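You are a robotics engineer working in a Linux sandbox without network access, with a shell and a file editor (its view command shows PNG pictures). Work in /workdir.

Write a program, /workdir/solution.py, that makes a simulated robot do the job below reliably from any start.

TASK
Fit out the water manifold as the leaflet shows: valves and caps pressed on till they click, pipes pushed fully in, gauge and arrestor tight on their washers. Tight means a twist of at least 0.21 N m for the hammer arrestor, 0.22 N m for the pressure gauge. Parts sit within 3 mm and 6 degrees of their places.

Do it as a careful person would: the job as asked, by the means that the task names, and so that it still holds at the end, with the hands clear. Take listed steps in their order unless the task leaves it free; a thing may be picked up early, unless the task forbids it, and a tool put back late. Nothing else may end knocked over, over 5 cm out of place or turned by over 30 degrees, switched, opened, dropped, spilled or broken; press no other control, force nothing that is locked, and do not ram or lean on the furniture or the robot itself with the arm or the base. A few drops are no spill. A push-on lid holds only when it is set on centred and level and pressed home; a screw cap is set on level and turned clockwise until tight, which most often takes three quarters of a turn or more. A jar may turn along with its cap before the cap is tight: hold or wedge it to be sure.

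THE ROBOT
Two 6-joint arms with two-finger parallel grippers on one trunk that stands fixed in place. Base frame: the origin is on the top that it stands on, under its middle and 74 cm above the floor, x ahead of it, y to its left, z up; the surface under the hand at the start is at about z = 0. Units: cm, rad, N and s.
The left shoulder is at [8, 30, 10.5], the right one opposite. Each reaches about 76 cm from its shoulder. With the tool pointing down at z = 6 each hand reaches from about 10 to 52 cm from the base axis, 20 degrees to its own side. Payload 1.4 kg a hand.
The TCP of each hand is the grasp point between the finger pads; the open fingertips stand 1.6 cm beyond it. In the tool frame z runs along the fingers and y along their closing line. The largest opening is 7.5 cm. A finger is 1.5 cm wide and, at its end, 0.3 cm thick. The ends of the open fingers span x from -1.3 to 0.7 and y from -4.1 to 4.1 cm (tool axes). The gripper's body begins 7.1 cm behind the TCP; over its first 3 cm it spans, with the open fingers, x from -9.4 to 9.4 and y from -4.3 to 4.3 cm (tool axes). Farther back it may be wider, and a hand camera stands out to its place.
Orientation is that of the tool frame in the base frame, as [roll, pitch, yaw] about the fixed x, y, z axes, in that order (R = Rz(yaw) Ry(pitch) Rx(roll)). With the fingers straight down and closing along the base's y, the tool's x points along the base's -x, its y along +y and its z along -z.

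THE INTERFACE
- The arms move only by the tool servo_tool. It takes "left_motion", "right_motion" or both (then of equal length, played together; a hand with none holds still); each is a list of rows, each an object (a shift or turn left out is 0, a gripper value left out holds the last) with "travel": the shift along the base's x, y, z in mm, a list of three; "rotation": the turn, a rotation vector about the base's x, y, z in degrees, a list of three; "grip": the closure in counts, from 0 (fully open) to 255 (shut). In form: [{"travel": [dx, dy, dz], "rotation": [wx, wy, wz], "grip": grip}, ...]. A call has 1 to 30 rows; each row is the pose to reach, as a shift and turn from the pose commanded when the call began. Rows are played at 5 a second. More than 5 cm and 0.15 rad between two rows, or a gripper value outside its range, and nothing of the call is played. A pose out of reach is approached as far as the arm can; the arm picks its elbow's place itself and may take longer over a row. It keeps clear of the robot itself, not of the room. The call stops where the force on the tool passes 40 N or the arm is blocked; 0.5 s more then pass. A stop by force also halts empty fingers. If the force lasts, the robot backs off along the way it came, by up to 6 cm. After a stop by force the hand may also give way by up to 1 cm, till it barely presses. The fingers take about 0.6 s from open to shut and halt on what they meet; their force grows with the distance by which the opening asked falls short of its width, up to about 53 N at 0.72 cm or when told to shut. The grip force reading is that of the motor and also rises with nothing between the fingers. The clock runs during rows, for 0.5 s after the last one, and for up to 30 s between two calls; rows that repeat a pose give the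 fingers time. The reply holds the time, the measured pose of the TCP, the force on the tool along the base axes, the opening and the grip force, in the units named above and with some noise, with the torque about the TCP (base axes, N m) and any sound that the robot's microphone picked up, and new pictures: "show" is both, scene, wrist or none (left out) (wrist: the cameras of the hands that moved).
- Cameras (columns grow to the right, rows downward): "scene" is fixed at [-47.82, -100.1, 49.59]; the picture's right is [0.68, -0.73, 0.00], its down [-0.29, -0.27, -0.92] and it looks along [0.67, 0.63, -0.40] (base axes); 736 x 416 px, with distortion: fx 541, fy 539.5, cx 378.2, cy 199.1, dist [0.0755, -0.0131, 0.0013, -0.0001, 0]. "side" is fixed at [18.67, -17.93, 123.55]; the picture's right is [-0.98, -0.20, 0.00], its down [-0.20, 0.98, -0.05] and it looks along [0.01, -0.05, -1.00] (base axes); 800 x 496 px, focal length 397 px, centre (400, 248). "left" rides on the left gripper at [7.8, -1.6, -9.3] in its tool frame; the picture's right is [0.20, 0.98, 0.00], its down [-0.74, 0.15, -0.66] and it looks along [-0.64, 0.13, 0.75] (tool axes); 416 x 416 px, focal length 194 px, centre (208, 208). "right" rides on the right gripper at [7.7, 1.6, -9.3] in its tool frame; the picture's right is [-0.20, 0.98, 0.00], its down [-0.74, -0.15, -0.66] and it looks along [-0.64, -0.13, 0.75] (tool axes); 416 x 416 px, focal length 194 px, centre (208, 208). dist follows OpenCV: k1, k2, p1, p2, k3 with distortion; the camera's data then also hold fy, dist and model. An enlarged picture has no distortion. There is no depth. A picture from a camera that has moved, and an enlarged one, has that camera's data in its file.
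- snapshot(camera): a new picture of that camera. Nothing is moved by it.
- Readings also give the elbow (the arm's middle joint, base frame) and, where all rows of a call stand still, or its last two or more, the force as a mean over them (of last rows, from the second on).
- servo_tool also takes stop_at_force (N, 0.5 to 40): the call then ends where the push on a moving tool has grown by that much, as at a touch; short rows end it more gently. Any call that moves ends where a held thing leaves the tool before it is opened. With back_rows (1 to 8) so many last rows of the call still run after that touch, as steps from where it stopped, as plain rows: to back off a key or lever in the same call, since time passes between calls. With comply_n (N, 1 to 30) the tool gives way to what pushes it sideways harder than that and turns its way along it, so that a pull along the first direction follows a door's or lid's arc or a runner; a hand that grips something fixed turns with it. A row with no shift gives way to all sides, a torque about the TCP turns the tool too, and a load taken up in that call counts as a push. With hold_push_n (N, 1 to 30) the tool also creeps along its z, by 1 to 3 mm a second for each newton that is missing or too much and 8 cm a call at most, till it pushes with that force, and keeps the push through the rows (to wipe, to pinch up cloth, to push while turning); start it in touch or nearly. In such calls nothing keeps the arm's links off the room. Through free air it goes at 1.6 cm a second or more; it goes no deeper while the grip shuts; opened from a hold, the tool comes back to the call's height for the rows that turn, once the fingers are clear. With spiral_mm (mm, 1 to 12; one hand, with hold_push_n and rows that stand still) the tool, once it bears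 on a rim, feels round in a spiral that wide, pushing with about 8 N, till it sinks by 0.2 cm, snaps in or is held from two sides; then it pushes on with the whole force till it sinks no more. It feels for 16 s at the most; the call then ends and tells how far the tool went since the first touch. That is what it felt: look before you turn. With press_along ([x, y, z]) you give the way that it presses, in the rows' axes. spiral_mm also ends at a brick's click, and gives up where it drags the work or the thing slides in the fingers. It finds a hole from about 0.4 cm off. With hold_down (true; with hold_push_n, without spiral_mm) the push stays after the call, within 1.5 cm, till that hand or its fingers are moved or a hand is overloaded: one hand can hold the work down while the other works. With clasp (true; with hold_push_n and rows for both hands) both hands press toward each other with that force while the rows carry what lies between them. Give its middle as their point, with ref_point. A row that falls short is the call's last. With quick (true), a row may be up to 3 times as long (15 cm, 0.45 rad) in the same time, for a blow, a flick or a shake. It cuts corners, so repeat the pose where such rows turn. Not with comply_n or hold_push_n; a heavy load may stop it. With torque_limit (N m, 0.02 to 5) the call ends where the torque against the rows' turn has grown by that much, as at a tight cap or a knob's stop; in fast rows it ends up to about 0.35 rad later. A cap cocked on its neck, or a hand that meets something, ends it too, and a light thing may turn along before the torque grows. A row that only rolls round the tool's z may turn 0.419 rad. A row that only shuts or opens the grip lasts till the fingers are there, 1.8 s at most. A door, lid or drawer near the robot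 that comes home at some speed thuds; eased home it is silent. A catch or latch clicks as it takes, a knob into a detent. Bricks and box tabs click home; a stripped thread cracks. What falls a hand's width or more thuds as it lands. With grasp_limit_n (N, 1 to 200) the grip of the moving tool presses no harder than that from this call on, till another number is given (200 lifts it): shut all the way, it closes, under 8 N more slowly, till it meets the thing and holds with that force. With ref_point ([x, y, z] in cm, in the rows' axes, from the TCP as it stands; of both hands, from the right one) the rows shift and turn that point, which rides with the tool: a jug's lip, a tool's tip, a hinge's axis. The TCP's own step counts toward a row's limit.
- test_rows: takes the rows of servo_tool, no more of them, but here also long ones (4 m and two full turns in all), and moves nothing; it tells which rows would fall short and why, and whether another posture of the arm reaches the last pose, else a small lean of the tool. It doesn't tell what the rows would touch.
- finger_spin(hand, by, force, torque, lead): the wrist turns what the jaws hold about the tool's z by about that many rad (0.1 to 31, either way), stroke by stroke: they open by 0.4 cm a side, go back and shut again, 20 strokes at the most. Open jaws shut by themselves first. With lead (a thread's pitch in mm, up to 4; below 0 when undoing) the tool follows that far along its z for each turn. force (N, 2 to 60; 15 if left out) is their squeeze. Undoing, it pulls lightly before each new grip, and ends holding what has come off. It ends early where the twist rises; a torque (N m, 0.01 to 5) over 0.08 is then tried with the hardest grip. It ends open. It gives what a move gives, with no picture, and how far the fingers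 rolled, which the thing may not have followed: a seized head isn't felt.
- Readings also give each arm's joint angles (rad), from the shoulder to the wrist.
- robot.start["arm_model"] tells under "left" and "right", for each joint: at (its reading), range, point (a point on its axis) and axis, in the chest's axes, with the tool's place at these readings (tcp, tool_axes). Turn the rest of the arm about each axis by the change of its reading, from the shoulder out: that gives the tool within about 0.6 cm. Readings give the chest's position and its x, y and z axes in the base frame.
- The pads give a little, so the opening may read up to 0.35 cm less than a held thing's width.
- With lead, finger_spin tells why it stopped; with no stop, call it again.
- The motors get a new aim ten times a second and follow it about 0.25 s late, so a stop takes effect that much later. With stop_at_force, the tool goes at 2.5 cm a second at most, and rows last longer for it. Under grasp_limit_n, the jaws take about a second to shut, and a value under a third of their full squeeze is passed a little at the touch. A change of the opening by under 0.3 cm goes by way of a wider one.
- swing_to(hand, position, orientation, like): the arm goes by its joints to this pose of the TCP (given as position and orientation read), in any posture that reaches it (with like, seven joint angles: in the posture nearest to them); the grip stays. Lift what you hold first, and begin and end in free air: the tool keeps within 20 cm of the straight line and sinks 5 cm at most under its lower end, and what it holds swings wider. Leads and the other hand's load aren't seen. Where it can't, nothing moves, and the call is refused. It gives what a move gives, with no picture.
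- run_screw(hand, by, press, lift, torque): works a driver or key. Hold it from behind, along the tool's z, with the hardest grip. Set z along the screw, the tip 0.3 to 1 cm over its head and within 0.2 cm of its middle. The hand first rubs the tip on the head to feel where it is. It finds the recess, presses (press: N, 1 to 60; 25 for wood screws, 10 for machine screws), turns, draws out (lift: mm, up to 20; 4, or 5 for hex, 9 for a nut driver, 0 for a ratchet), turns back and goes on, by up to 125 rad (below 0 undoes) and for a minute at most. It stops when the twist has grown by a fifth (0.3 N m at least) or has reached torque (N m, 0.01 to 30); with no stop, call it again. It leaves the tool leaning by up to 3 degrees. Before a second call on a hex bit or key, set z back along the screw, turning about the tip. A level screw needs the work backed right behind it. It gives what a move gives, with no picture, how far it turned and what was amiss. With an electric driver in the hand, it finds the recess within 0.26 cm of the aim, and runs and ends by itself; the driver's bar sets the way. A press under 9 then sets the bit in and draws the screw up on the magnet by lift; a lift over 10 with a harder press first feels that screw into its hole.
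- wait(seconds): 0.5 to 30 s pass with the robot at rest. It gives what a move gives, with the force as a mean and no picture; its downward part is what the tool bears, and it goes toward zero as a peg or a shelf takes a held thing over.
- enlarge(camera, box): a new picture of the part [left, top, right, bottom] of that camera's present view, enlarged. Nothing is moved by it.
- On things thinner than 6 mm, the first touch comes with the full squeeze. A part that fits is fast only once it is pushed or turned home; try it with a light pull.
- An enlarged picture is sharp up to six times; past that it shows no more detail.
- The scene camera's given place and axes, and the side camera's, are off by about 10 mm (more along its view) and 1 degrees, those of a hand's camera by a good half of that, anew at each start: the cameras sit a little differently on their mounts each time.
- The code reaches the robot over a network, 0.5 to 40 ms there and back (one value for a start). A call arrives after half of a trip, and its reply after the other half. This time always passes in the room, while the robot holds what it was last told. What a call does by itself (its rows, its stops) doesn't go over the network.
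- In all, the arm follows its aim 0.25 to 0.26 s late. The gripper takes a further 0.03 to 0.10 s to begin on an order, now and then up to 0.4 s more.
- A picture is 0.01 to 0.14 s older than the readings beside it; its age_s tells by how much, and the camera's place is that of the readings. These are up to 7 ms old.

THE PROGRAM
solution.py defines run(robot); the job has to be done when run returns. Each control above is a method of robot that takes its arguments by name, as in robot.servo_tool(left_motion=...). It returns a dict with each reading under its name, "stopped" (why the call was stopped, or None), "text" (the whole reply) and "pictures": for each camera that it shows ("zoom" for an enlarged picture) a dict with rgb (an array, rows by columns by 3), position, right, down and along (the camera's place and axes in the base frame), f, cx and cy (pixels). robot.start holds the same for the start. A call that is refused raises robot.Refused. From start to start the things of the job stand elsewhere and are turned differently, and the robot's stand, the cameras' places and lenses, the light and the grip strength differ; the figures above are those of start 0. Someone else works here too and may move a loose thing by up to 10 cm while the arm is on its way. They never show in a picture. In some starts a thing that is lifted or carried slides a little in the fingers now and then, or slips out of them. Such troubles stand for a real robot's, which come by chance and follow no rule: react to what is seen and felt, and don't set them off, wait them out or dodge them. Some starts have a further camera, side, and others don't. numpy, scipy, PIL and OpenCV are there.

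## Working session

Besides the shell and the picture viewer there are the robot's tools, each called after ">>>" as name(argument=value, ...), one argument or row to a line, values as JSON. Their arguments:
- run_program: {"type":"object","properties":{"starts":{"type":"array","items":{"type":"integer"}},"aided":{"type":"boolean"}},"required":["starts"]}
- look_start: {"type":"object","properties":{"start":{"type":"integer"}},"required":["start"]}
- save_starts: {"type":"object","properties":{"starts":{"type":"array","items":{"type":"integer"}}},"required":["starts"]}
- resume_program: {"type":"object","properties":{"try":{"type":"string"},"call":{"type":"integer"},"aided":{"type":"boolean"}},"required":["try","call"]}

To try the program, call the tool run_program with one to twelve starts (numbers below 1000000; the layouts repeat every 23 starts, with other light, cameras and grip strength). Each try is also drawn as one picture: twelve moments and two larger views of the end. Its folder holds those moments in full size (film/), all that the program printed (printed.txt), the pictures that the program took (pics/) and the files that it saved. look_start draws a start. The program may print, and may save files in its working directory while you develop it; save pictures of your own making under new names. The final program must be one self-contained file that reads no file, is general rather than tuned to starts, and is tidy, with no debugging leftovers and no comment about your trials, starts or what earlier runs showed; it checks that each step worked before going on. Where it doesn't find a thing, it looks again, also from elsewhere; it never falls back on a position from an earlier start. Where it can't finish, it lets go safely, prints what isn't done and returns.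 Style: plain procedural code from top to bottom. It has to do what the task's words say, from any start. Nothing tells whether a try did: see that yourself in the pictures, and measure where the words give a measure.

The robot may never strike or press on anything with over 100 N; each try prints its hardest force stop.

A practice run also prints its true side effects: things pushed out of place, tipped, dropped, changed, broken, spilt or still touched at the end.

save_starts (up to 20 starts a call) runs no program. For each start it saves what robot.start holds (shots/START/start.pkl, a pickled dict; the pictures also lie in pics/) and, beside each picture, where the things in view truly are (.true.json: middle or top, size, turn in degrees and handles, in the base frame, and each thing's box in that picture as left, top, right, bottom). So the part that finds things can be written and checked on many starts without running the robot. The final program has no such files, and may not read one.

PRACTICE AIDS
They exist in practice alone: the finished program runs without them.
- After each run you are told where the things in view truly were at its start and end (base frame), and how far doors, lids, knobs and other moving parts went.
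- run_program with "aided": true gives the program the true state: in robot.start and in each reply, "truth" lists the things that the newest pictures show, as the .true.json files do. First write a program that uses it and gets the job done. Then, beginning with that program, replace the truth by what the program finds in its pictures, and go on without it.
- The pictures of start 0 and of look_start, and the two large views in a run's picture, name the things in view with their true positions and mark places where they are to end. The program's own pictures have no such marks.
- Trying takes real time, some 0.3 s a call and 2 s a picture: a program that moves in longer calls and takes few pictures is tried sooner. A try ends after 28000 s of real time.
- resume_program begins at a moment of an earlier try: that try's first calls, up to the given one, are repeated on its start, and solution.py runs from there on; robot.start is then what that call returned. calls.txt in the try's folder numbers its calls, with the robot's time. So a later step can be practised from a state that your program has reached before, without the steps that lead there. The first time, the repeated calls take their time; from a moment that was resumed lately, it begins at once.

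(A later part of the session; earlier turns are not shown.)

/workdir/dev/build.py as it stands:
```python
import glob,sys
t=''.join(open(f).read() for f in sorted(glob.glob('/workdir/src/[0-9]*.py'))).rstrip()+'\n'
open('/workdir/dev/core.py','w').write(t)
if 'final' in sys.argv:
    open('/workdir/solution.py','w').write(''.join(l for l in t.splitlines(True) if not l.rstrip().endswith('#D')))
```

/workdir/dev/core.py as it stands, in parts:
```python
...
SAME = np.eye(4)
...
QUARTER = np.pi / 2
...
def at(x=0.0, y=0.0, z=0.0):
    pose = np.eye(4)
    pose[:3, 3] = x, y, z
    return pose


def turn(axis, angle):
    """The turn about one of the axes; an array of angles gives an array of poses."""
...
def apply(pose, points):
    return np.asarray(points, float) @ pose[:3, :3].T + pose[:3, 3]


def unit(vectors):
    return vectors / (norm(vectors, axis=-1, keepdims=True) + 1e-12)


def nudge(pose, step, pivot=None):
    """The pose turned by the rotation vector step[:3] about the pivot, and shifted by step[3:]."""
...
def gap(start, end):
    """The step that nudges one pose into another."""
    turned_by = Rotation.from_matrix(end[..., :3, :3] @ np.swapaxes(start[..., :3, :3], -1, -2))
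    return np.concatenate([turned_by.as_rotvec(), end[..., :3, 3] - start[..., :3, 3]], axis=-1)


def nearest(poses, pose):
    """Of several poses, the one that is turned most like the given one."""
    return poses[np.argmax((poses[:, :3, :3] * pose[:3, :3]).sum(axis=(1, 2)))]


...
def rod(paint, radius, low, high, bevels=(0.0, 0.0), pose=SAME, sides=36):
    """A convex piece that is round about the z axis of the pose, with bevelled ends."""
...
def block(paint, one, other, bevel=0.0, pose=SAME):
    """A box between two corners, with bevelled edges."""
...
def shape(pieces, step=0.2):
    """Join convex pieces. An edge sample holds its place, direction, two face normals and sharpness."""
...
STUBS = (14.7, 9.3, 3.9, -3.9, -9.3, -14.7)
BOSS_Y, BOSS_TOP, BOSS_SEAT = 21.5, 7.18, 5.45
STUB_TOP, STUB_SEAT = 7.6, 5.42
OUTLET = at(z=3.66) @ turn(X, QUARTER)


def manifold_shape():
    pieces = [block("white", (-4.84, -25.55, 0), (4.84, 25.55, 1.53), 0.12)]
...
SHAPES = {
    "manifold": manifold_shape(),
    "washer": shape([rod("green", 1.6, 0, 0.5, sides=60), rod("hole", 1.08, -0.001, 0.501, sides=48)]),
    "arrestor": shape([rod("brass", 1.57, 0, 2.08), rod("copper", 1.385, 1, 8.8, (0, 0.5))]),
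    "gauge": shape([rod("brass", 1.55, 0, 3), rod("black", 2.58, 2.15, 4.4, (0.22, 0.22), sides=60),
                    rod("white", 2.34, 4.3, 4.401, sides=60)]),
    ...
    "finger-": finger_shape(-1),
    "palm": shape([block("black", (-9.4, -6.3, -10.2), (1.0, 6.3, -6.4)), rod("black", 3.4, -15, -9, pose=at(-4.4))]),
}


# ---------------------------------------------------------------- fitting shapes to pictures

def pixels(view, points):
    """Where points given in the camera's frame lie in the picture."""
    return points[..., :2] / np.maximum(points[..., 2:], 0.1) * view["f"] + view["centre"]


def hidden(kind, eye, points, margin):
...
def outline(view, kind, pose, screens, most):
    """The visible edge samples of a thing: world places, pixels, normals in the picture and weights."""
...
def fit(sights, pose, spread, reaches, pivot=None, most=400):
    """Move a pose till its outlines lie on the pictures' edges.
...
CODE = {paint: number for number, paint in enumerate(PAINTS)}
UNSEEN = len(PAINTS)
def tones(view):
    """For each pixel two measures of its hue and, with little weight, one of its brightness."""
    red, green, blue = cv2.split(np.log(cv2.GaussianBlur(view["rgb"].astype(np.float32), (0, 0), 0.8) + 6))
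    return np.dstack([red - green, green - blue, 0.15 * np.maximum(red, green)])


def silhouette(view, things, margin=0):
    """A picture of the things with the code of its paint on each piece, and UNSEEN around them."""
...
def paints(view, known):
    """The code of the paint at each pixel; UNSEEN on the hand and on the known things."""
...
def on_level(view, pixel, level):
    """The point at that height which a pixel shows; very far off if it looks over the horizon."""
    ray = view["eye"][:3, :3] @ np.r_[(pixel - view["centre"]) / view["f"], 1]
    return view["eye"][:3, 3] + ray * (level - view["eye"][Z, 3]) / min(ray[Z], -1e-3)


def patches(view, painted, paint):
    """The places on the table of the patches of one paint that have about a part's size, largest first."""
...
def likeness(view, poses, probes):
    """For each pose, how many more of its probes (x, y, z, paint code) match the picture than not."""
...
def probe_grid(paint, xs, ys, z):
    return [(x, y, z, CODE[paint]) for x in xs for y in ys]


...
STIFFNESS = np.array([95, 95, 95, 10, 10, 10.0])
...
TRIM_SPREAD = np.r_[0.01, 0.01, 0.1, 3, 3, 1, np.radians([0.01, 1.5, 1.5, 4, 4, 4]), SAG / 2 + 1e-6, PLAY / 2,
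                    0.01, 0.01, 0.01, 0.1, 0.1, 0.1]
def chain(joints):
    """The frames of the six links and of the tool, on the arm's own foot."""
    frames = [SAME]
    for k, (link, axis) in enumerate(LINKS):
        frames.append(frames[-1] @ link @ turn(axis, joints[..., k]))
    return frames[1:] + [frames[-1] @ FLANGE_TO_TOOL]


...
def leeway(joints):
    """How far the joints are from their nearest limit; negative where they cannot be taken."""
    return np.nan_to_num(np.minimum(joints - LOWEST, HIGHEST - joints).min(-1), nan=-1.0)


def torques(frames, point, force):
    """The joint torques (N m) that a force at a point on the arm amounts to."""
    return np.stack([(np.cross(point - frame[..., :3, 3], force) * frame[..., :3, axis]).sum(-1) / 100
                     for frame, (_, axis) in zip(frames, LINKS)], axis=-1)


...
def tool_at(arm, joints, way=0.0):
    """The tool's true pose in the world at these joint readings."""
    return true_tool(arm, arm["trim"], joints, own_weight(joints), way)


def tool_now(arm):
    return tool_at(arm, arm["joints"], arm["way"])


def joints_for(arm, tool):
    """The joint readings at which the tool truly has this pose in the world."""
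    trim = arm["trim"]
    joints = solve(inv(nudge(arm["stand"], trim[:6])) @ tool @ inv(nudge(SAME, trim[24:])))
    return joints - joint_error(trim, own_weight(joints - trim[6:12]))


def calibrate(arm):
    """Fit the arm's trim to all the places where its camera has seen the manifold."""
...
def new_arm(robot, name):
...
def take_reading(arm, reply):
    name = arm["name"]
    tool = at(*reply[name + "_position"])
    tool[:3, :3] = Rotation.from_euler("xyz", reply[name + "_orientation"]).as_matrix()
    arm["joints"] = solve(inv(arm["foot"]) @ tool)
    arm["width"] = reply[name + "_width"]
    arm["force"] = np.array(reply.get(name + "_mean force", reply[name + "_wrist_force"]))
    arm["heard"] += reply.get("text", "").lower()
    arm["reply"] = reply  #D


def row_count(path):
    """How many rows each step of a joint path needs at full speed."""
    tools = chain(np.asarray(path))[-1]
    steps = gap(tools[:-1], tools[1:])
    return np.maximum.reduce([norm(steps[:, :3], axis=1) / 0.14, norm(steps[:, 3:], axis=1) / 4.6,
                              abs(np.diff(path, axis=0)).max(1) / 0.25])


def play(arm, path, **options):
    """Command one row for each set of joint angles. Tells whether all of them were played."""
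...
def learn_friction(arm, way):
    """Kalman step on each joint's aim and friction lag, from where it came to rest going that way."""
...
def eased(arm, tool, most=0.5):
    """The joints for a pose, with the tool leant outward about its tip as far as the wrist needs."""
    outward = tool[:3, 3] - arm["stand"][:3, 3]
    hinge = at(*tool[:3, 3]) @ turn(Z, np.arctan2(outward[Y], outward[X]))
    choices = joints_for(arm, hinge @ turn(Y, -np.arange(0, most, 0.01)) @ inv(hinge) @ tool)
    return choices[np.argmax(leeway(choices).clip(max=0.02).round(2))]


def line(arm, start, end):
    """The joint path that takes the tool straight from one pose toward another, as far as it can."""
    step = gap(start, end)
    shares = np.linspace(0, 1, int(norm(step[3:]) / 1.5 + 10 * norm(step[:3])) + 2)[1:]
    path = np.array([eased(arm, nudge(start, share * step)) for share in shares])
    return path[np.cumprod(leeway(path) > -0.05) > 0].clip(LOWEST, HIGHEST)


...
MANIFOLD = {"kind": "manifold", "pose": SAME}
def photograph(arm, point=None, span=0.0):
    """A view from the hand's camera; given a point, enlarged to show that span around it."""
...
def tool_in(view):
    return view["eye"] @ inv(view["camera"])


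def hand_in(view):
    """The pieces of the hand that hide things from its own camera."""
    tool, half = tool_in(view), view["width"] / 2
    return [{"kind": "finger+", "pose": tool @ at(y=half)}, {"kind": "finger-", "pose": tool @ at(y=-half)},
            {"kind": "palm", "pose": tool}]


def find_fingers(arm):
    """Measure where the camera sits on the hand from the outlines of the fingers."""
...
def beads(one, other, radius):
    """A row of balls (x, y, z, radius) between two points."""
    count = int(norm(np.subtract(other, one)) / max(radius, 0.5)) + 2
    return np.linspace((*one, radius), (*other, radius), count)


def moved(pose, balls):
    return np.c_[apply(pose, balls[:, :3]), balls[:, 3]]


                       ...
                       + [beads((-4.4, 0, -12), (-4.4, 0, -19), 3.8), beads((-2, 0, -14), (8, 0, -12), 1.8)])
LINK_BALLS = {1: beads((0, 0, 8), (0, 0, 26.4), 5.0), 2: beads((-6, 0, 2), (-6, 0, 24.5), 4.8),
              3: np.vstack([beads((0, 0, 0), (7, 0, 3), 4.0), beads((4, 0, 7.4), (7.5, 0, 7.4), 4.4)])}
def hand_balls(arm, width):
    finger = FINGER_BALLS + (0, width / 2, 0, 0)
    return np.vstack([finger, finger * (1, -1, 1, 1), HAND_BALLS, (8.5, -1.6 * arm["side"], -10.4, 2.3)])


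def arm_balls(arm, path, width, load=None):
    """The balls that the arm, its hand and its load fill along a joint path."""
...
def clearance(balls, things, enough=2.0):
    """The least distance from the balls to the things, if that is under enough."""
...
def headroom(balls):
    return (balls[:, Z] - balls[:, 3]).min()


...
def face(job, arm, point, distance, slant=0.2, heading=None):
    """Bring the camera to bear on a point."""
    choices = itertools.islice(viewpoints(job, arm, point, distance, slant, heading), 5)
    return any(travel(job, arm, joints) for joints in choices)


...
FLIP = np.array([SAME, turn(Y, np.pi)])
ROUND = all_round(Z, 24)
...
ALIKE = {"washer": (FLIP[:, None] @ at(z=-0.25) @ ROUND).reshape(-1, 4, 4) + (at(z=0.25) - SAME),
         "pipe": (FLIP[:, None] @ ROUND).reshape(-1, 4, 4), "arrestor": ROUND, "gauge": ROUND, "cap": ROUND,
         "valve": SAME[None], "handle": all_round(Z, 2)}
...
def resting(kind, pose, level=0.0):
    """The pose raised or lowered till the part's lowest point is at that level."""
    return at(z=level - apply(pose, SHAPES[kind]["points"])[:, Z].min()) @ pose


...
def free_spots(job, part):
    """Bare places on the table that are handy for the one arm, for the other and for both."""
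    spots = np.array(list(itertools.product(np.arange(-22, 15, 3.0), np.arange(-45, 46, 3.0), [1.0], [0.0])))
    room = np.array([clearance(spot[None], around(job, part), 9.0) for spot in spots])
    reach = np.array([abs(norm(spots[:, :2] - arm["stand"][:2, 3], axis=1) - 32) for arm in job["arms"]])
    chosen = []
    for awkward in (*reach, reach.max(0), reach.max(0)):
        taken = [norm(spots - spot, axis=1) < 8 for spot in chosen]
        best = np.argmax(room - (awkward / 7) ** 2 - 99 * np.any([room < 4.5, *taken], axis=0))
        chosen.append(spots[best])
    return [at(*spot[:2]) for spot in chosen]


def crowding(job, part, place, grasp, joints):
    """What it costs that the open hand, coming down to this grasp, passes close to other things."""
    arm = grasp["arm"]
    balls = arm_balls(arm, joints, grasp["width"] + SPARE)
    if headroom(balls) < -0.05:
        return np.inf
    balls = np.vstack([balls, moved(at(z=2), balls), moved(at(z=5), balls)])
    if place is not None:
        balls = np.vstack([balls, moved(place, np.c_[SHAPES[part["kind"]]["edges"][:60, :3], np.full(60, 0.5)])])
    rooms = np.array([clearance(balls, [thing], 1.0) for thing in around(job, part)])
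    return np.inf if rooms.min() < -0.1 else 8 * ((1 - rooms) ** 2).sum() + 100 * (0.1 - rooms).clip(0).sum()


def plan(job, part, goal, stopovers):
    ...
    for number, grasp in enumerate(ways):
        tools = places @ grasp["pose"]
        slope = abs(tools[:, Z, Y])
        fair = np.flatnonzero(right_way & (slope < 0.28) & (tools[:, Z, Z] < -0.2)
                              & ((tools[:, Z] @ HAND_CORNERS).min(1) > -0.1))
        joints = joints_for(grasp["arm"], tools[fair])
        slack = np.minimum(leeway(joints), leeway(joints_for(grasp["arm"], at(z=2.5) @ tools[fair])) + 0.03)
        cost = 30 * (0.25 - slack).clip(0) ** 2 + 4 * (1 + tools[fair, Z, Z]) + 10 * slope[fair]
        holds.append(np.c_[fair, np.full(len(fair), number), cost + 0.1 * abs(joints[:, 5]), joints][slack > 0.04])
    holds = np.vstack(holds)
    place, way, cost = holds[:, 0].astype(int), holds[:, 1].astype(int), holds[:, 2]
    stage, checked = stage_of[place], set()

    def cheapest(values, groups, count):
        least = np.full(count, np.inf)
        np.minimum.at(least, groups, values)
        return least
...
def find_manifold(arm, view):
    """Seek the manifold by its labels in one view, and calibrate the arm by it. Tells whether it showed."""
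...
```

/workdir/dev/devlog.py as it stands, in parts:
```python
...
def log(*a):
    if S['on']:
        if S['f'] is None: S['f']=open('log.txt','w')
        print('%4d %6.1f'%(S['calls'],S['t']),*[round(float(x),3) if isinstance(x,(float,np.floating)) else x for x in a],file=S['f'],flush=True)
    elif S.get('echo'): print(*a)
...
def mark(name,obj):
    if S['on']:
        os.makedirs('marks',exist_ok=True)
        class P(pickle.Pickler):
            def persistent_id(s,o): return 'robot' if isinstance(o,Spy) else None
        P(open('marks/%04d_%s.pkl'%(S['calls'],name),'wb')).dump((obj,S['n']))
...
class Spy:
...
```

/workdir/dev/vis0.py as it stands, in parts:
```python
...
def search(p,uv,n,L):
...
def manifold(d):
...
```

```bash
cd /workdir; python - <<'E'
def sub(p,a,b,n=1):
    t=open(p).read(); assert t.count(a)>=1,(p,a); open(p,'w').write(t.replace(a,b) if n==0 else t.replace(a,b,n))
open('dev/ed.py','w').write('''import glob
def F(p): return glob.glob('/workdir/src/%s*.py'%p)[0] if '/' not in str(p) else p
def sub(p,a,b):
    p=F(p); t=open(p).read(); assert t.count(a)>=1,(p,a); open(p,'w').write(t.replace(a,b))
def put(p,new):
    "replace (or append) the top-level functions given in new"
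    import re
    p=F(p); t=open(p).read()
    for f in re.split(r'\\n\\n\\n(?=def )',new.strip('\\n')):
        name=re.match(r'def (\\w+)',f).group(1); m=re.search(r'^def %s\\(.*?\\n\\n\\n'%name,t,re.S|re.M)
        t=t[:m.start()]+f+'\\n\\n\\n'+t[m.end():] if m else t+f+'\\n\\n\\n'
    open(p,'w').write(t)
def cut(p,*names):
    import re
    p=F(p); t=open(p).read()
    for name in names:
        m=re.search(r'^def %s\\(.*?\\n\\n\\n'%name,t,re.S|re.M); t=t[:m.start()]+t[m.end():]
    open(p,'w').write(t)
''')
import sys; sys.path.insert(0,'dev')
from ed import *
sub(20,'rod("hole", 1.08,','rod("wood", 1.08,')
sub(20,'''pose=at(-4.4))]),
''','''pose=at(-4.4))]),
    "hand": shape([block("black", (-10, -7, -27), (11, 7, -6)), block("black", (-8, -6, -7), (1, 6, 2))], 3),
    "forearm": shape([block("black", (-10, -4, -4), (4, 4, 28))], 3),
    "upper arm": shape([rod("black", 4.2, -5, 28, sides=8)], 3),
    "foot": shape([block("black", (-4, -10.4, 0), (4, 10.4, 0.8)), rod("black", 7.2, 0, 9.2, sides=12),
                   rod("black", 6, 9, 15, sides=12)], 3),
    "mast": shape([rod("black", 5.8, 0, 5.3, sides=12), rod("black", 4.3, 5, 10, sides=12),
                   rod("black", 3, 0, 70, pose=at(1, 0, 6) @ turn(Y, -0.32), sides=8)], 3),
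    "leaflet": shape([block("white", (0, -21, 0), (0.3, 21, 30), pose=LEAFLET_SLANT)], 0.5),
    "backdrop": shape([block("white", (0, -120, -5), (2, 120, 90))], 5),
''')
sub(20,'''turn(X, QUARTER)

''','''turn(X, QUARTER)
LEAFLET_SLANT = turn(Y, 0.5)

''')
# arm
sub(40,'''    arm["heard"] +=''','''    arm["twist"] = reply[name + "_ft_torque"][Z]
    arm["heard"] +=''')
put(40,'''
def follow(arm, route, speed=1.0, free=True, **options):
    """Go along a joint path, easing in and out and leading the joints' friction. Tells whether it got there.

    A move that ends free of any touch also teaches how much friction there is.
    """
    route = np.array([arm["joints"], *route])
    fine = np.vstack([np.linspace(a, b, 8, endpoint=False) for a, b in zip(route, route[1:])] + [route[-1]])
    marks = np.r_[0, np.cumsum(row_count(fine) + 1e-6)]
    count = int(marks[-1] / speed) + 4
    pace = np.minimum(np.minimum(np.arange(1, count + 1) / 2, np.arange(count, 0, -1) / 3.5 - 0.15), 1)
    path = np.array([np.interp(np.cumsum(pace) / pace.sum() * marks[-1], marks, joint) for joint in fine.T]).T
    ways = [np.clip((arm["aim"] - arm["joints"]) / (arm["lag"] + 1e-4), -1, 1)]
    for step in np.diff([route[0], *path], axis=0):
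        ways.append(np.clip(ways[-1] + step / 0.002, -1, 1))
    last_stretch = path[-1] - [route[0], *path][-min(count + 1, 7)]
    path = path + arm["lag"] * ways[1:]
    if not play(arm, [*path, path[-1]], **options):
        return False
    way = np.sign(last_stretch) * (last_stretch * ways[-1] > 0.015)
    arm["way"] = np.where(way == 0, arm["way"], way)
    log("  follow", len(path), "miss", (1000 * (arm["joints"] - route[-1])).round(), "way", way, "lag", (1000 * arm["lag"]).round(), arm["force"], arm["twist"])  #D
    if free:
        learn_friction(arm, way)
    return True


def slide(arm, tool, speed=0.4, free=True):
    path = line(arm, tool_now(arm), tool)
    return len(path) > 0 and follow(arm, path, speed, free)


def regain(arm):
    """Where a call was cut short, the pose that the motors aim at is unsure; a free move up shows it."""
    if arm["doubt"][:, 0, 0].max() > 0.02 ** 2:
        slide(arm, at(z=3) @ tool_now(arm))


def run_up(arm, start, end, spot):
    """A posture near the start from which every joint has to move to the end, so that none sticks."""
    goal = joints_for(arm, end)
    step = np.nan_to_num(eased(arm, start) - goal)
    choices = goal + np.where(abs(step) > 0.03, step, list(itertools.product((-0.028, 0.028), repeat=6)))
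    return choices[np.argmin(norm((tool_at(arm, choices) - start) @ np.r_[spot, 1], axis=1))]


def press(arm, tool, point, force):
    """Go to a pose, and aim the soft joints so far beyond it that the tool pushes on a point with a force."""
    path = line(arm, tool_now(arm), tool)
    if not len(path):
        return False
    own = inv(nudge(arm["stand"], arm["trim"][:6]))
    strain = torques(chain(path[-1] + arm["trim"][6:12]), apply(own, point), own[:3, :3] @ force) / STIFFNESS
    onward = np.nan_to_num(joints_for(arm, at(*unit(force)) @ tool) - path[-1])
    shares = np.linspace(0.2, 1, 5)[:, None]
    rows = np.vstack([arm["joints"] + shares * (path[-1] - arm["joints"]), path[-1] + shares * strain])
    return play(arm, [*rows, rows[-1], rows[-1]] + arm["lag"] * np.clip(onward / 0.01, -1, 1))
''')
cut(40,'settle')
put(50,'''
def take_fix(arm, view, screens, free=True):
    """Correct the view's place by the manifold that it shows and, if the arm is free, its calibration too."""
    screens = hand_in(view) + screens
    points = outline(view, "manifold", SAME, screens, 400)[0]
    if len(points) < 120:
        return False
    pivot = points.mean(0)
    pose, score, information = fit([(view, "manifold", SAME, screens)], SAME, np.repeat([0.008, 0.25], 3),
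                                   (12, 8, 5, 3, 3), pivot, 700)
    log("  fix", view["id"], len(points), round(score, 2), gap(at(*pivot), pose @ at(*pivot)) * ([57.3] * 3 + [1] * 3))  #D
    mark("fit%04dm" % view["id"], (view["eye"], "manifold", pose))  #D
    if score < 0.28:
        return False
    view["eye"] = inv(pose) @ view["eye"]
    if free:
        scatter = inv(information + 1e-3 * np.eye(6)) + np.diag(np.repeat([0.002, 0.05], 3) ** 2)
        arm["fixes"].append((view["joints"], view["way"], tool_in(view), pivot, np.linalg.cholesky(inv(scatter)).T))
        calibrate(arm)
    return True
''')
sub(60,'beads((0, 0, 8), (0, 0, 26.4), 5.0)','beads((0, 0, 15), (0, 0, 26.4), 4.6)')
put(60,'''
def around(job, arm, *but):
    """All that an arm can meet, except what is in a hand and the things named."""
    base = nudge(arm["stand"], arm["trim"][:6]) @ inv(arm["foot"])
    body = [("mast", SAME)] + [("foot", each["foot"]) for each in job["arms"]]
    for other in job["arms"]:
        if other is not arm:
            frames = other["foot"] @ chain(other["joints"])
            body += [("upper arm", frames[1]), ("forearm", frames[2]), ("hand", frames[-1])]
    left_out = [id(thing) for thing in (*but, arm["load"])]
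    return ([thing for thing in job["fixtures"] + job["parts"] if id(thing) not in left_out]
            + [{"kind": kind, "pose": base @ pose} for kind, pose in body])


def elbow_room(arm, path):
    """The least distance of the hand from its own upper arm along a joint path."""
    frames = chain(np.atleast_2d(path))
    balls = np.vstack([moved(pose, hand_balls(arm, 7.5)) for pose in inv(frames[1]) @ frames[-1]])
    return clearance(balls, [{"kind": "upper arm", "pose": SAME}])


def free_room(job, arm, path, floor=0.0):
    balls = arm_balls(arm, path, arm["width"], arm["load"])
    return min(clearance(balls, around(job, arm)), headroom(balls) - floor, elbow_room(arm, path) + 1.5)


def find_route(job, arm, goal):
    """A joint path to the goal that passes well over everything, or None."""
    start = arm["joints"]
    ends = [min(free_room(job, arm, end), 2.0) - 0.15 for end in (start, goal)]

    def clear(one, other, room, floor=0.0):
        count = int(2.5 * row_count([one, (one + other) / 2, other]).sum()) + 3
        return leeway(other) > -0.05 and free_room(job, arm, np.linspace(one, other, count), floor) >= room

    def perches(end, room):
        raised = [eased(arm, at(z=rise) @ tool_at(arm, end), 1.4) for rise in (3, 6, 10, 15, 23)]
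        folded = [np.r_[end[0], -0.5, 1.6, 1.0, 0.0, end[5]], np.r_[end[0], 0.0, 1.2, 0.8, 0.0, end[5]]]
        return [end] + [perch for perch in raised + folded if leeway(perch) > 0 and clear(end, perch, room)]

    routes = [[one, other] for one, other in itertools.product(perches(start, ends[0]), perches(goal, ends[1]))]
    routes.sort(key=lambda route: row_count([start, *route, goal]).sum())
    far = norm(gap(tool_at(arm, start), tool_at(arm, goal))[3:5]) > 5
    for room, floor in ((1.85, 8.0 * far), (min(ends), 0.0)):
        for one, other in routes:
            if clear(one, other, room, floor):
                return [one, other, goal]
    return None


def travel(job, arm, goal):
    """Take an arm to a posture, once the other arm is out of the way. Tells whether it got there."""
    for mover in sorted(job["arms"], key=lambda each: each is arm):
        target = goal if mover is arm else tucked(mover, -1.2)
        if mover is arm or abs(mover["joints"] - target).max() > 0.2:
            regain(mover)
            route = find_route(job, mover, target) if leeway(target) > -0.02 else None
            log(" travel", mover["name"], target, route and row_count([mover["joints"], *route]))  #D
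            arrived = route is not None and follow(mover, route, 0.8 if mover["load"] else 1.0)
            regain(mover)
    return arrived


def tucked(arm, swing):
    """The drawn-in posture, swung toward the robot's middle; the camera sees the table close by."""
    return np.array([-arm["side"] * swing, -0.3, 1.87, 1.48, 0.0, 0.0])


def craned(arm, swing):
    """The raised posture, from which the camera sees the table farther out."""
    return np.array([-arm["side"] * swing, 0.05, 1.26, 1.48, 0.0, 0.0])
''')
sub(65,'''clearance(spot[None], around(job, part), 9.0) for spot in spots])''','''clearance(spot[None], things, 9.0) for spot in spots])''')
sub(65,'''    room = np.array([clearance(spot''','''    things = around(job, job["arms"][0], part)
    room = np.array([clearance(spot''')
sub(65,'for thing in around(job, part)])','for thing in around(job, arm, part)])')
sub(65,'if headroom(balls) < -0.05:','if headroom(balls) < -0.05 or elbow_room(arm, joints) < 0:')
sub(65,'''        holds.append(np.c_[fair''','''        for tool in job["setbacks"]:
            cost += 6 * np.exp(-((tools[fair] - tool) ** 2 @ [3, 3, 3, 0.05]).sum(1))
        holds.append(np.c_[fair''')
E
cat > src/68_recognise.py <<'E'
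# ---------------------------------------------------------------- recognising the parts

KINDS = {"white": ["gauge"], "copper": ["arrestor"], "green": ["washer"], "red": ["pipe", "handle"],
         "blue": ["pipe", "handle"], "brass": ["valve"], "black": ["cap", "gauge"]}
# The turns in which a part comes to rest on a level top.
LIES = {"washer": [SAME], "arrestor": [SAME, *ROUND @ turn(Y, QUARTER)],
        "gauge": [*FLIP, *ROUND @ turn(Y, 1.15), *ROUND @ turn(Y, QUARTER)], "cap": [SAME, *ROUND[:12] @ turn(Y, QUARTER)],
        "valve": [*ROUND, *ROUND @ turn(Y, QUARTER), *ROUND @ turn(Y, -QUARTER)],
        "pipe": ROUND[:12] @ turn(Y, QUARTER), "handle": ROUND[:12]}
ANYHOW = np.array([nudge(SAME, np.r_[spin, 0, 0, 0]) for spin in Rotation.random(400, 0).as_rotvec()])
ON_A_TOP = np.array([0.02, 0.02, 0.3, 1.0, 1.0, 0.4])
TUMBLED = np.array([0.3, 0.3, 0.3, 1.5, 1.5, 2.0])
CLOSELY = (16, 10, 6, 4, 3, 3)


def middle(part):
    return apply(part["pose"], SHAPES[part["kind"]]["middle"])


def span(part):
    return 2 * SHAPES[part["kind"]]["size"] + 5


def heights(part):
    return apply(part["pose"], SHAPES[part["kind"]]["points"])[:, Z]


def standing_in(job, view, *but):
    """The parts that may show in a view."""
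    return [part for part in job["parts"] if all(part is not other for other in but)
            and abs(pixels(view, apply(inv(view["eye"]), middle(part))) - len(view["rgb"]) / 2).max() < 400]


def forget(job, part):
    job["parts"] = [other for other in job["parts"] if other is not part]


def unspun(kind, pose, like):
    """Of the poses in which a part looks the same, the one most like the given pose."""
    pose = nearest(pose @ ALIKE[kind], like)
    relative = inv(pose) @ like
    spin = np.arctan2(relative[1, 0] - relative[0, 1], relative[0, 0] + relative[1, 1])
    return pose @ turn(Z, spin * (len(ALIKE[kind]) > 2))


def merit(painted, drawn):
    """What each pixel is worth as a sign of the paint that is drawn there."""
    return np.select([(painted == UNSEEN) | (drawn == UNSEEN) | (drawn == CODE["wood"]), painted == drawn,
                      painted == CODE["wood"]], [0.0, 1.0, -1.0], -0.3).astype(np.float32)


def colour_match(view, painted, part):
    """How well a part's colours agree with the picture (-1 to 1), the share of it in sight, and its pixels."""
    drawn = silhouette(view, [part])
    worth = merit(painted, drawn)
    spots = pixels(view, apply(inv(view["eye"]) @ part["pose"], SHAPES[part["kind"]]["edges"][:60, :3]))
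    framed = ((spots > 0) & (spots < len(drawn))).all(1).mean()
    seen = np.count_nonzero(worth)
    return worth.sum() / (seen + 1), framed * seen / (np.count_nonzero(merit(drawn, drawn)) + 1), worth.sum()


def place_by_colour(view, painted, part):
    """Shift a part on its level to where its colours best match the picture. Gives how well they do."""
    small = dict(view, rgb=painted[2::4, 2::4], f=view["f"] / 4, centre=(view["centre"] - 2) / 4)
    drawn = silhouette(small, [part])
    left, top, wide, high = cv2.boundingRect(np.uint8(drawn != UNSEEN))
    if not wide:
        return 0.0
    local = apply(inv(view["eye"]), middle(part))
    reach = int(min(4 * small["f"] / max(local[Z], 1), 40))
    window = np.pad(small["rgb"], reach, constant_values=UNSEEN)[top:top + high + 2 * reach, left:left + wide + 2 * reach]
    drawn = drawn[top:top + high, left:left + wide]
    totals = sum(cv2.matchTemplate(merit(window, code), np.float32(drawn == code), cv2.TM_CCORR)
                 for code in set(drawn.flat) - {UNSEEN})
    _, best, _, shift = cv2.minMaxLoc(totals)
    target = on_level(small, pixels(small, local) + shift - reach, middle(part)[Z])
    part["pose"] = at(*target - middle(part)) @ part["pose"]
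    return best


def recognise(job, arm, view, point, paint, tumbled=False):
    """The part that a patch of paint near a point belongs to, or None."""
    painted = paints(view, around(job, arm))
    screens = hand_in(view) + [MANIFOLD] + standing_in(job, view)
    raised = paint == "green" or (abs(point[:2]) < SHAPES["manifold"]["high"][:2]).all()
    guesses = [{"kind": kind, "colour": paint if paint in ("red", "blue") else "", "fitted": False,
                "pose": resting(kind, at(*point) @ lie @ at(*-SHAPES[kind]["middle"]), 1.5 * raised)}
               for kind in KINDS[paint] for lie in (ANYHOW if tumbled else LIES[kind])]
    totals = np.array([place_by_colour(view, painted, guess) for guess in guesses])
    found = []
    for part in (guesses[k] for k in np.argsort(-totals)[:12 if tumbled else 6] if totals[k] > 0.7 * totals.max() > 20):
        pose, score, _ = fit([(view, part["kind"], SAME, screens)], part["pose"], TUMBLED if tumbled else ON_A_TOP,
                             CLOSELY, middle(part), 250)
        part["pose"] = unspun(part["kind"], pose, part["pose"])
        agreement, share, total = colour_match(view, painted, part)
        if score > 0.25 and agreement > 0.45 and share > 0.55:
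            found.append((score + total / (16 * totals.max()), part))
        log("    guess", view["id"], paint, part["kind"], score, agreement, share, total / 16, part["pose"][:3, 3], part["pose"][:3, Z], part["pose"][:2, X]) if not found or found[-1][1] is part and found[-1][0] == max(f[0] for f in found) else 0  #D
    return max(found, key=lambda pair: pair[0])[1] if found else None


def look_round(job, arm):
    """Bring the list of parts up to date with what the camera sees from where it is."""
    view = photograph(arm)
    take_fix(arm, view, standing_in(job, view))
    for part in job["parts"]:
        if not part["fitted"] and part is not arm["load"] and norm(middle(part) - view["eye"][:3, 3]) < 45:
            agreement, share, _ = colour_match(view, paints(view, around(job, arm, part)), part)
            if share > 0.7 and agreement < -0.1:
                log(" gone", part["kind"], part["pose"][:3, 3], view["id"], agreement)  #D
                forget(job, part)
    for paint in KINDS:
        tried = []
        while points := [point for point in patches(view, paints(view, around(job, arm)), paint)
                         if all(norm(point - other) > 2 for other in tried)][:6 - len(tried)]:
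            tried.append(points[0])
            close = photograph(arm, points[0], 17)
            part = recognise(job, arm, close, points[0], paint)
            mark("rec%04d" % close["id"], (dict(job, arms=[dict(a, reply=0, fixes=[]) for a in job["arms"]]), arm["name"], points[0], paint))  #D
            if part:
                log(" found", part["colour"], part["kind"], part["pose"][:3, 3], close["id"])  #D
                mark("fit%04d" % close["id"], (close["eye"], part["kind"], part["pose"]))  #D
                job["parts"].append(part)


E
cat >> src/75_survey.py <<'E'
def find_leaflet(job, views):
    """Find the leaflet's stand behind the manifold. The arms keep in front of its top edge."""
    across = np.linspace(-20.3, 20.3, 9)
    probes = np.array([(*apply(LEAFLET_SLANT, (0, y, z)), CODE["white"]) for y in across for z in (0.8, 4, 10, 18)]
                      + probe_grid("wood", [-1], across, 0) + probe_grid("wood", [0, 2, 4], [-22.5, 22.5], 0))
    spots = np.array([at(x, y) for x in np.arange(8, 45, 1.5) for y in range(-50, 51, 2)])
    poses = (spots[:, None] @ turn(Z, np.radians(np.arange(-40, 41, 5)))).reshape(-1, 4, 4)
    rough = poses[np.argmax(sum(likeness(view, poses, probes) for view in views))]
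    pose, score, _ = fit([(view, "leaflet", SAME, hand_in(view)) for view in views], rough,
                         [0.001, 0.001, 0.1, 2, 2, 0.01], (12, 8, 6, 6), most=100)
    log("leaflet", score, pose[:2, 3], np.degrees(np.arctan2(pose[1, 0], pose[0, 0])))  #D
    job["fixtures"] += [{"kind": "leaflet", "pose": pose}, {"kind": "backdrop", "pose": at(pose[X, 3] + 15)}]
    return score > 0.3


def get_bearings(job):
    """Calibrate both arms on the manifold and find what stands in their way. Tells whether that worked."""
    views = []
    for arm in job["arms"]:
        follow(arm, [craned(arm, 0), tucked(arm, 0)])
        if not any(follow(arm, [tucked(arm, swing)]) and find_fingers(arm) for swing in (0, -0.6, 0.6, -1.2)):
            return False
    for arm in job["arms"]:
        own = []
        for posture in [craned(arm, swing) for swing in (-0.4, 0.2, 0.8, 1.4)] + [tucked(arm, 1.4 - 0.7 * k) for k in range(4)]:
            follow(arm, [posture])
            own.append(photograph(arm))
        follow(arm, [tucked(arm, -1.2)])
        arm["table"] = np.median([tones(view)[:150] for view in own[1:-1]], axis=(0, 1, 2))
        for seeking in (True, False):
            for view in own:
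                view.update(table=arm["table"], eye=tool_at(arm, view["joints"], view["way"]) @ arm["camera"])
                if seeking:
                    find_manifold(arm, view)
        views += own if arm["fixes"] else []
    job["arms"].sort(key=lambda arm: -len(arm["fixes"]))
    first, second = job["arms"]
    if not views or not find_leaflet(job, views):
        return False
    second.update(stand=nudge(first["stand"], first["trim"][:6]) @ inv(first["foot"]) @ second["foot"],
                  trim=np.zeros(len(TRIM_SPREAD)), fixes=[])
    for arm in (second, first):
        for y, heading, distance in ((14, 0, 34), (-14, 0, 34), (-12, 1.5, 26), (-15, -1.5, 26), (12, -1.5, 26), (15, 1.5, 26)):
            y = np.clip(y, arm["stand"][Y, 3] - 50, arm["stand"][Y, 3] + 50)
            if face(job, arm, (0, y, 4), distance, 0.5, heading):
                find_manifold(arm, photograph(arm))
    return all(len(arm["fixes"]) > 1 for arm in job["arms"])


def loose(job, kind, colour):
    return [part for part in job["parts"] if (part["kind"], part["colour"], part["fitted"]) == (kind, colour, False)]


def sweep(job, wanted, offset=0.0):
    """Look over the table with one arm after the other till all the wanted parts are known."""
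    for arm in job["arms"]:
        swings = np.array([1.5, 0.75, 0, -0.75, -1.5]) + offset
        for posture in [craned(arm, swing) for swing in swings] + [tucked(arm, swing) for swing in swings[::-1]]:
            if all(len(loose(job, *name)) >= wanted.count(name) for name in wanted):
                return
            if travel(job, arm, posture):
                look_round(job, arm)


E
mv src/70_handle.py dev/old70.py
cat > src/90_job.py <<'E'
# ---------------------------------------------------------------- the job

# The leaflet's steps in their order: the kind of part, its colour and its place along the manifold.
VALVES = [("red", STUBS[0]), ("red", STUBS[2]), ("blue", STUBS[3]), ("blue", STUBS[4])]
STEPS = ([("washer", "", BOSS_Y), ("washer", "", -BOSS_Y), ("arrestor", "", BOSS_Y), ("gauge", "", -BOSS_Y),
          ("cap", "", STUBS[1]), ("cap", "", STUBS[5])] + [("valve", "", y) for _, y in VALVES]
         + [(kind, colour, y) for kind in ("pipe", "handle") for colour, y in VALVES])


E
cat > solution.py <<'E'
import sys
sys.path.insert(0,'/workdir/dev')
from ex import *
def run(robot):
    robot=devlog.Spy(robot)
    job = {"arms": [new_arm(robot, "right"), new_arm(robot, "left")], "fixtures": [MANIFOLD], "parts": [], "setbacks": []}
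    log('BEARINGS',get_bearings(job)); mark('job',job)
    sweep(job,[s[:2] for s in STEPS]); mark('job',job)
    L=job['fixtures'][1]['pose']@LEAFLET_SLANT; arm=job['arms'][0]
    face(job,arm,apply(L,(0,0,12)),38,1.0,np.pi); photograph(arm,apply(L,(0,-13,5)),17)
    log('END')
E
python dev/build.py; python -c "
import sys; sys.path.insert(0,'dev')
import time; t=time.time()
import core; print(time.time()-t)"
```

```text
0.6160738468170166
```

>>> run_program(
  starts=[16,20],
)

```text
start 16: the program ran to its end; ended at 153 s after 140 calls; force stops 0; side effects: none; picture: runs/016_start16/film.png
truly, at the start (base frame, cm): red tee handle middle [38.7, 14.4, 0.9], turned -31.0 degrees; red pipe middle [24.0, 7.8, 0.8], turned -21.0 degrees; red tee handle middle [24.9, 23.2, 0.9], turned 113.0 degrees; red pipe middle [11.8, -13.0, 0.8], turned -51.0 degrees; blue tee handle middle [38.2, 5.6, 0.9], turned -138.0 degrees; blue pipe middle [10.6, 2.8, 1.8], turned -45.0 degrees; blue tee handle middle [46.0, 16.0, 0.9], turned 172.0 degrees; blue pipe middle [24.7, 0.0, 0.8], turned -39.0 degrees; fiber washer middle [59.7, -51.2, 1.8], turned -45.0 degrees; fiber washer middle [64.2, -55.3, 1.8], turned -43.0 degrees; stop valve middle [77.6, -55.1, 3.4], turned -137.0 degrees; stop valve middle [53.3, -47.9, 3.4], turned 42.0 degrees; stop valve middle [36.6, -45.5, 3.4], turned -119.0 degrees; stop valve middle [74.5, -40.6, 3.4], turned 2.0 degrees; blanking cap middle [58.5, -24.1, 1.4], turned -122.0 degrees; blanking cap middle [69.4, -27.4, 1.4], turned 137.0 degrees
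truly, at the end (base frame, cm): red tee handle middle [38.7, 14.4, 0.9], turned -31.0 degrees; red pipe middle [24.0, 7.8, 0.8], turned -21.0 degrees; red tee handle middle [24.9, 23.2, 0.9], turned 113.0 degrees; red pipe middle [11.8, -13.0, 0.8], turned -51.0 degrees; blue tee handle middle [38.2, 5.6, 0.9], turned -138.0 degrees; blue pipe middle [10.6, 2.8, 1.8], turned -45.0 degrees; blue tee handle middle [46.0, 16.0, 0.9], turned 172.0 degrees; blue pipe middle [24.7, 0.0, 0.8], turned -39.0 degrees; fiber washer middle [59.7, -51.2, 1.8], turned -45.0 degrees; fiber washer middle [64.2, -55.3, 1.8], turned -43.0 degrees; stop valve middle [77.6, -55.1, 3.4], turned -137.0 degrees; stop valve middle [53.3, -47.9, 3.4], turned 42.0 degrees; stop valve middle [36.6, -45.5, 3.4], turned -119.0 degrees; stop valve middle [74.5, -40.6, 3.4], turned 2.0 degrees; blanking cap middle [58.5, -24.1, 1.4], turned -122.0 degrees; blanking cap middle [69.4, -27.4, 1.4], turned 137.0 degrees

start 20: the program ran to its end; ended at 149 s after 161 calls; force stops 0; side effects: none; picture: runs/016_start20/film.png
truly, at the start (base frame, cm): red tee handle middle [35.6, 33.8, 0.9], turned -17.0 degrees; red pipe middle [24.9, 48.0, 0.8], turned -118.0 degrees; red tee handle middle [46.0, 32.4, 0.9], turned 53.0 degrees; red pipe middle [24.5, 35.5, 1.8], turned -90.0 degrees; blue tee handle middle [16.1, 24.3, 0.9], turned 32.0 degrees; blue pipe middle [24.5, 39.5, 1.8], turned -90.0 degrees; blue tee handle middle [41.4, 41.1, 0.9], turned -109.0 degrees; blue pipe middle [33.7, 27.1, 0.8], turned -103.0 degrees; fiber washer middle [21.0, -33.4, 1.8], turned -90.0 degrees; fiber washer middle [21.0, -39.6, 1.8], turned -90.0 degrees; stop valve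 middle [38.7, -7.2, 3.4], turned -145.0 degrees; stop valve middle [34.7, -28.7, 3.4], turned 13.0 degrees; stop valve middle [31.5, -45.5, 3.4], turned 42.0 degrees; stop valve middle [40.8, -24.2, 3.4], turned 154.0 degrees; blanking cap middle [45.2, 8.6, 1.4], turned 63.0 degrees; blanking cap middle [39.6, -37.1, 1.4], turned 122.0 degrees
truly, at the end (base frame, cm): red tee handle middle [35.6, 33.8, 0.9], turned -17.0 degrees; red pipe middle [24.9, 48.0, 0.8], turned -118.0 degrees; red tee handle middle [46.0, 32.4, 0.9], turned 53.0 degrees; red pipe middle [24.5, 35.5, 1.8], turned -90.0 degrees; blue tee handle middle [16.1, 24.3, 0.9], turned 32.0 degrees; blue pipe middle [24.5, 39.5, 1.8], turned -90.0 degrees; blue tee handle middle [41.4, 41.1, 0.9], turned -109.0 degrees; blue pipe middle [33.7, 27.1, 0.8], turned -103.0 degrees; fiber washer middle [21.0, -33.4, 1.8], turned -90.0 degrees; fiber washer middle [21.0, -39.6, 1.8], turned -90.0 degrees; stop valve middle [38.7, -7.2, 3.4], turned -145.0 degrees; stop valve middle [34.7, -28.7, 3.4], turned 13.0 degrees; stop valve middle [31.5, -45.5, 3.4], turned 42.0 degrees; stop valve middle [40.8, -24.2, 3.4], turned 154.0 degrees; blanking cap middle [45.2, 8.6, 1.4], turned 63.0 degrees; blanking cap middle [39.6, -37.1, 1.4], turned 122.0 degrees
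```

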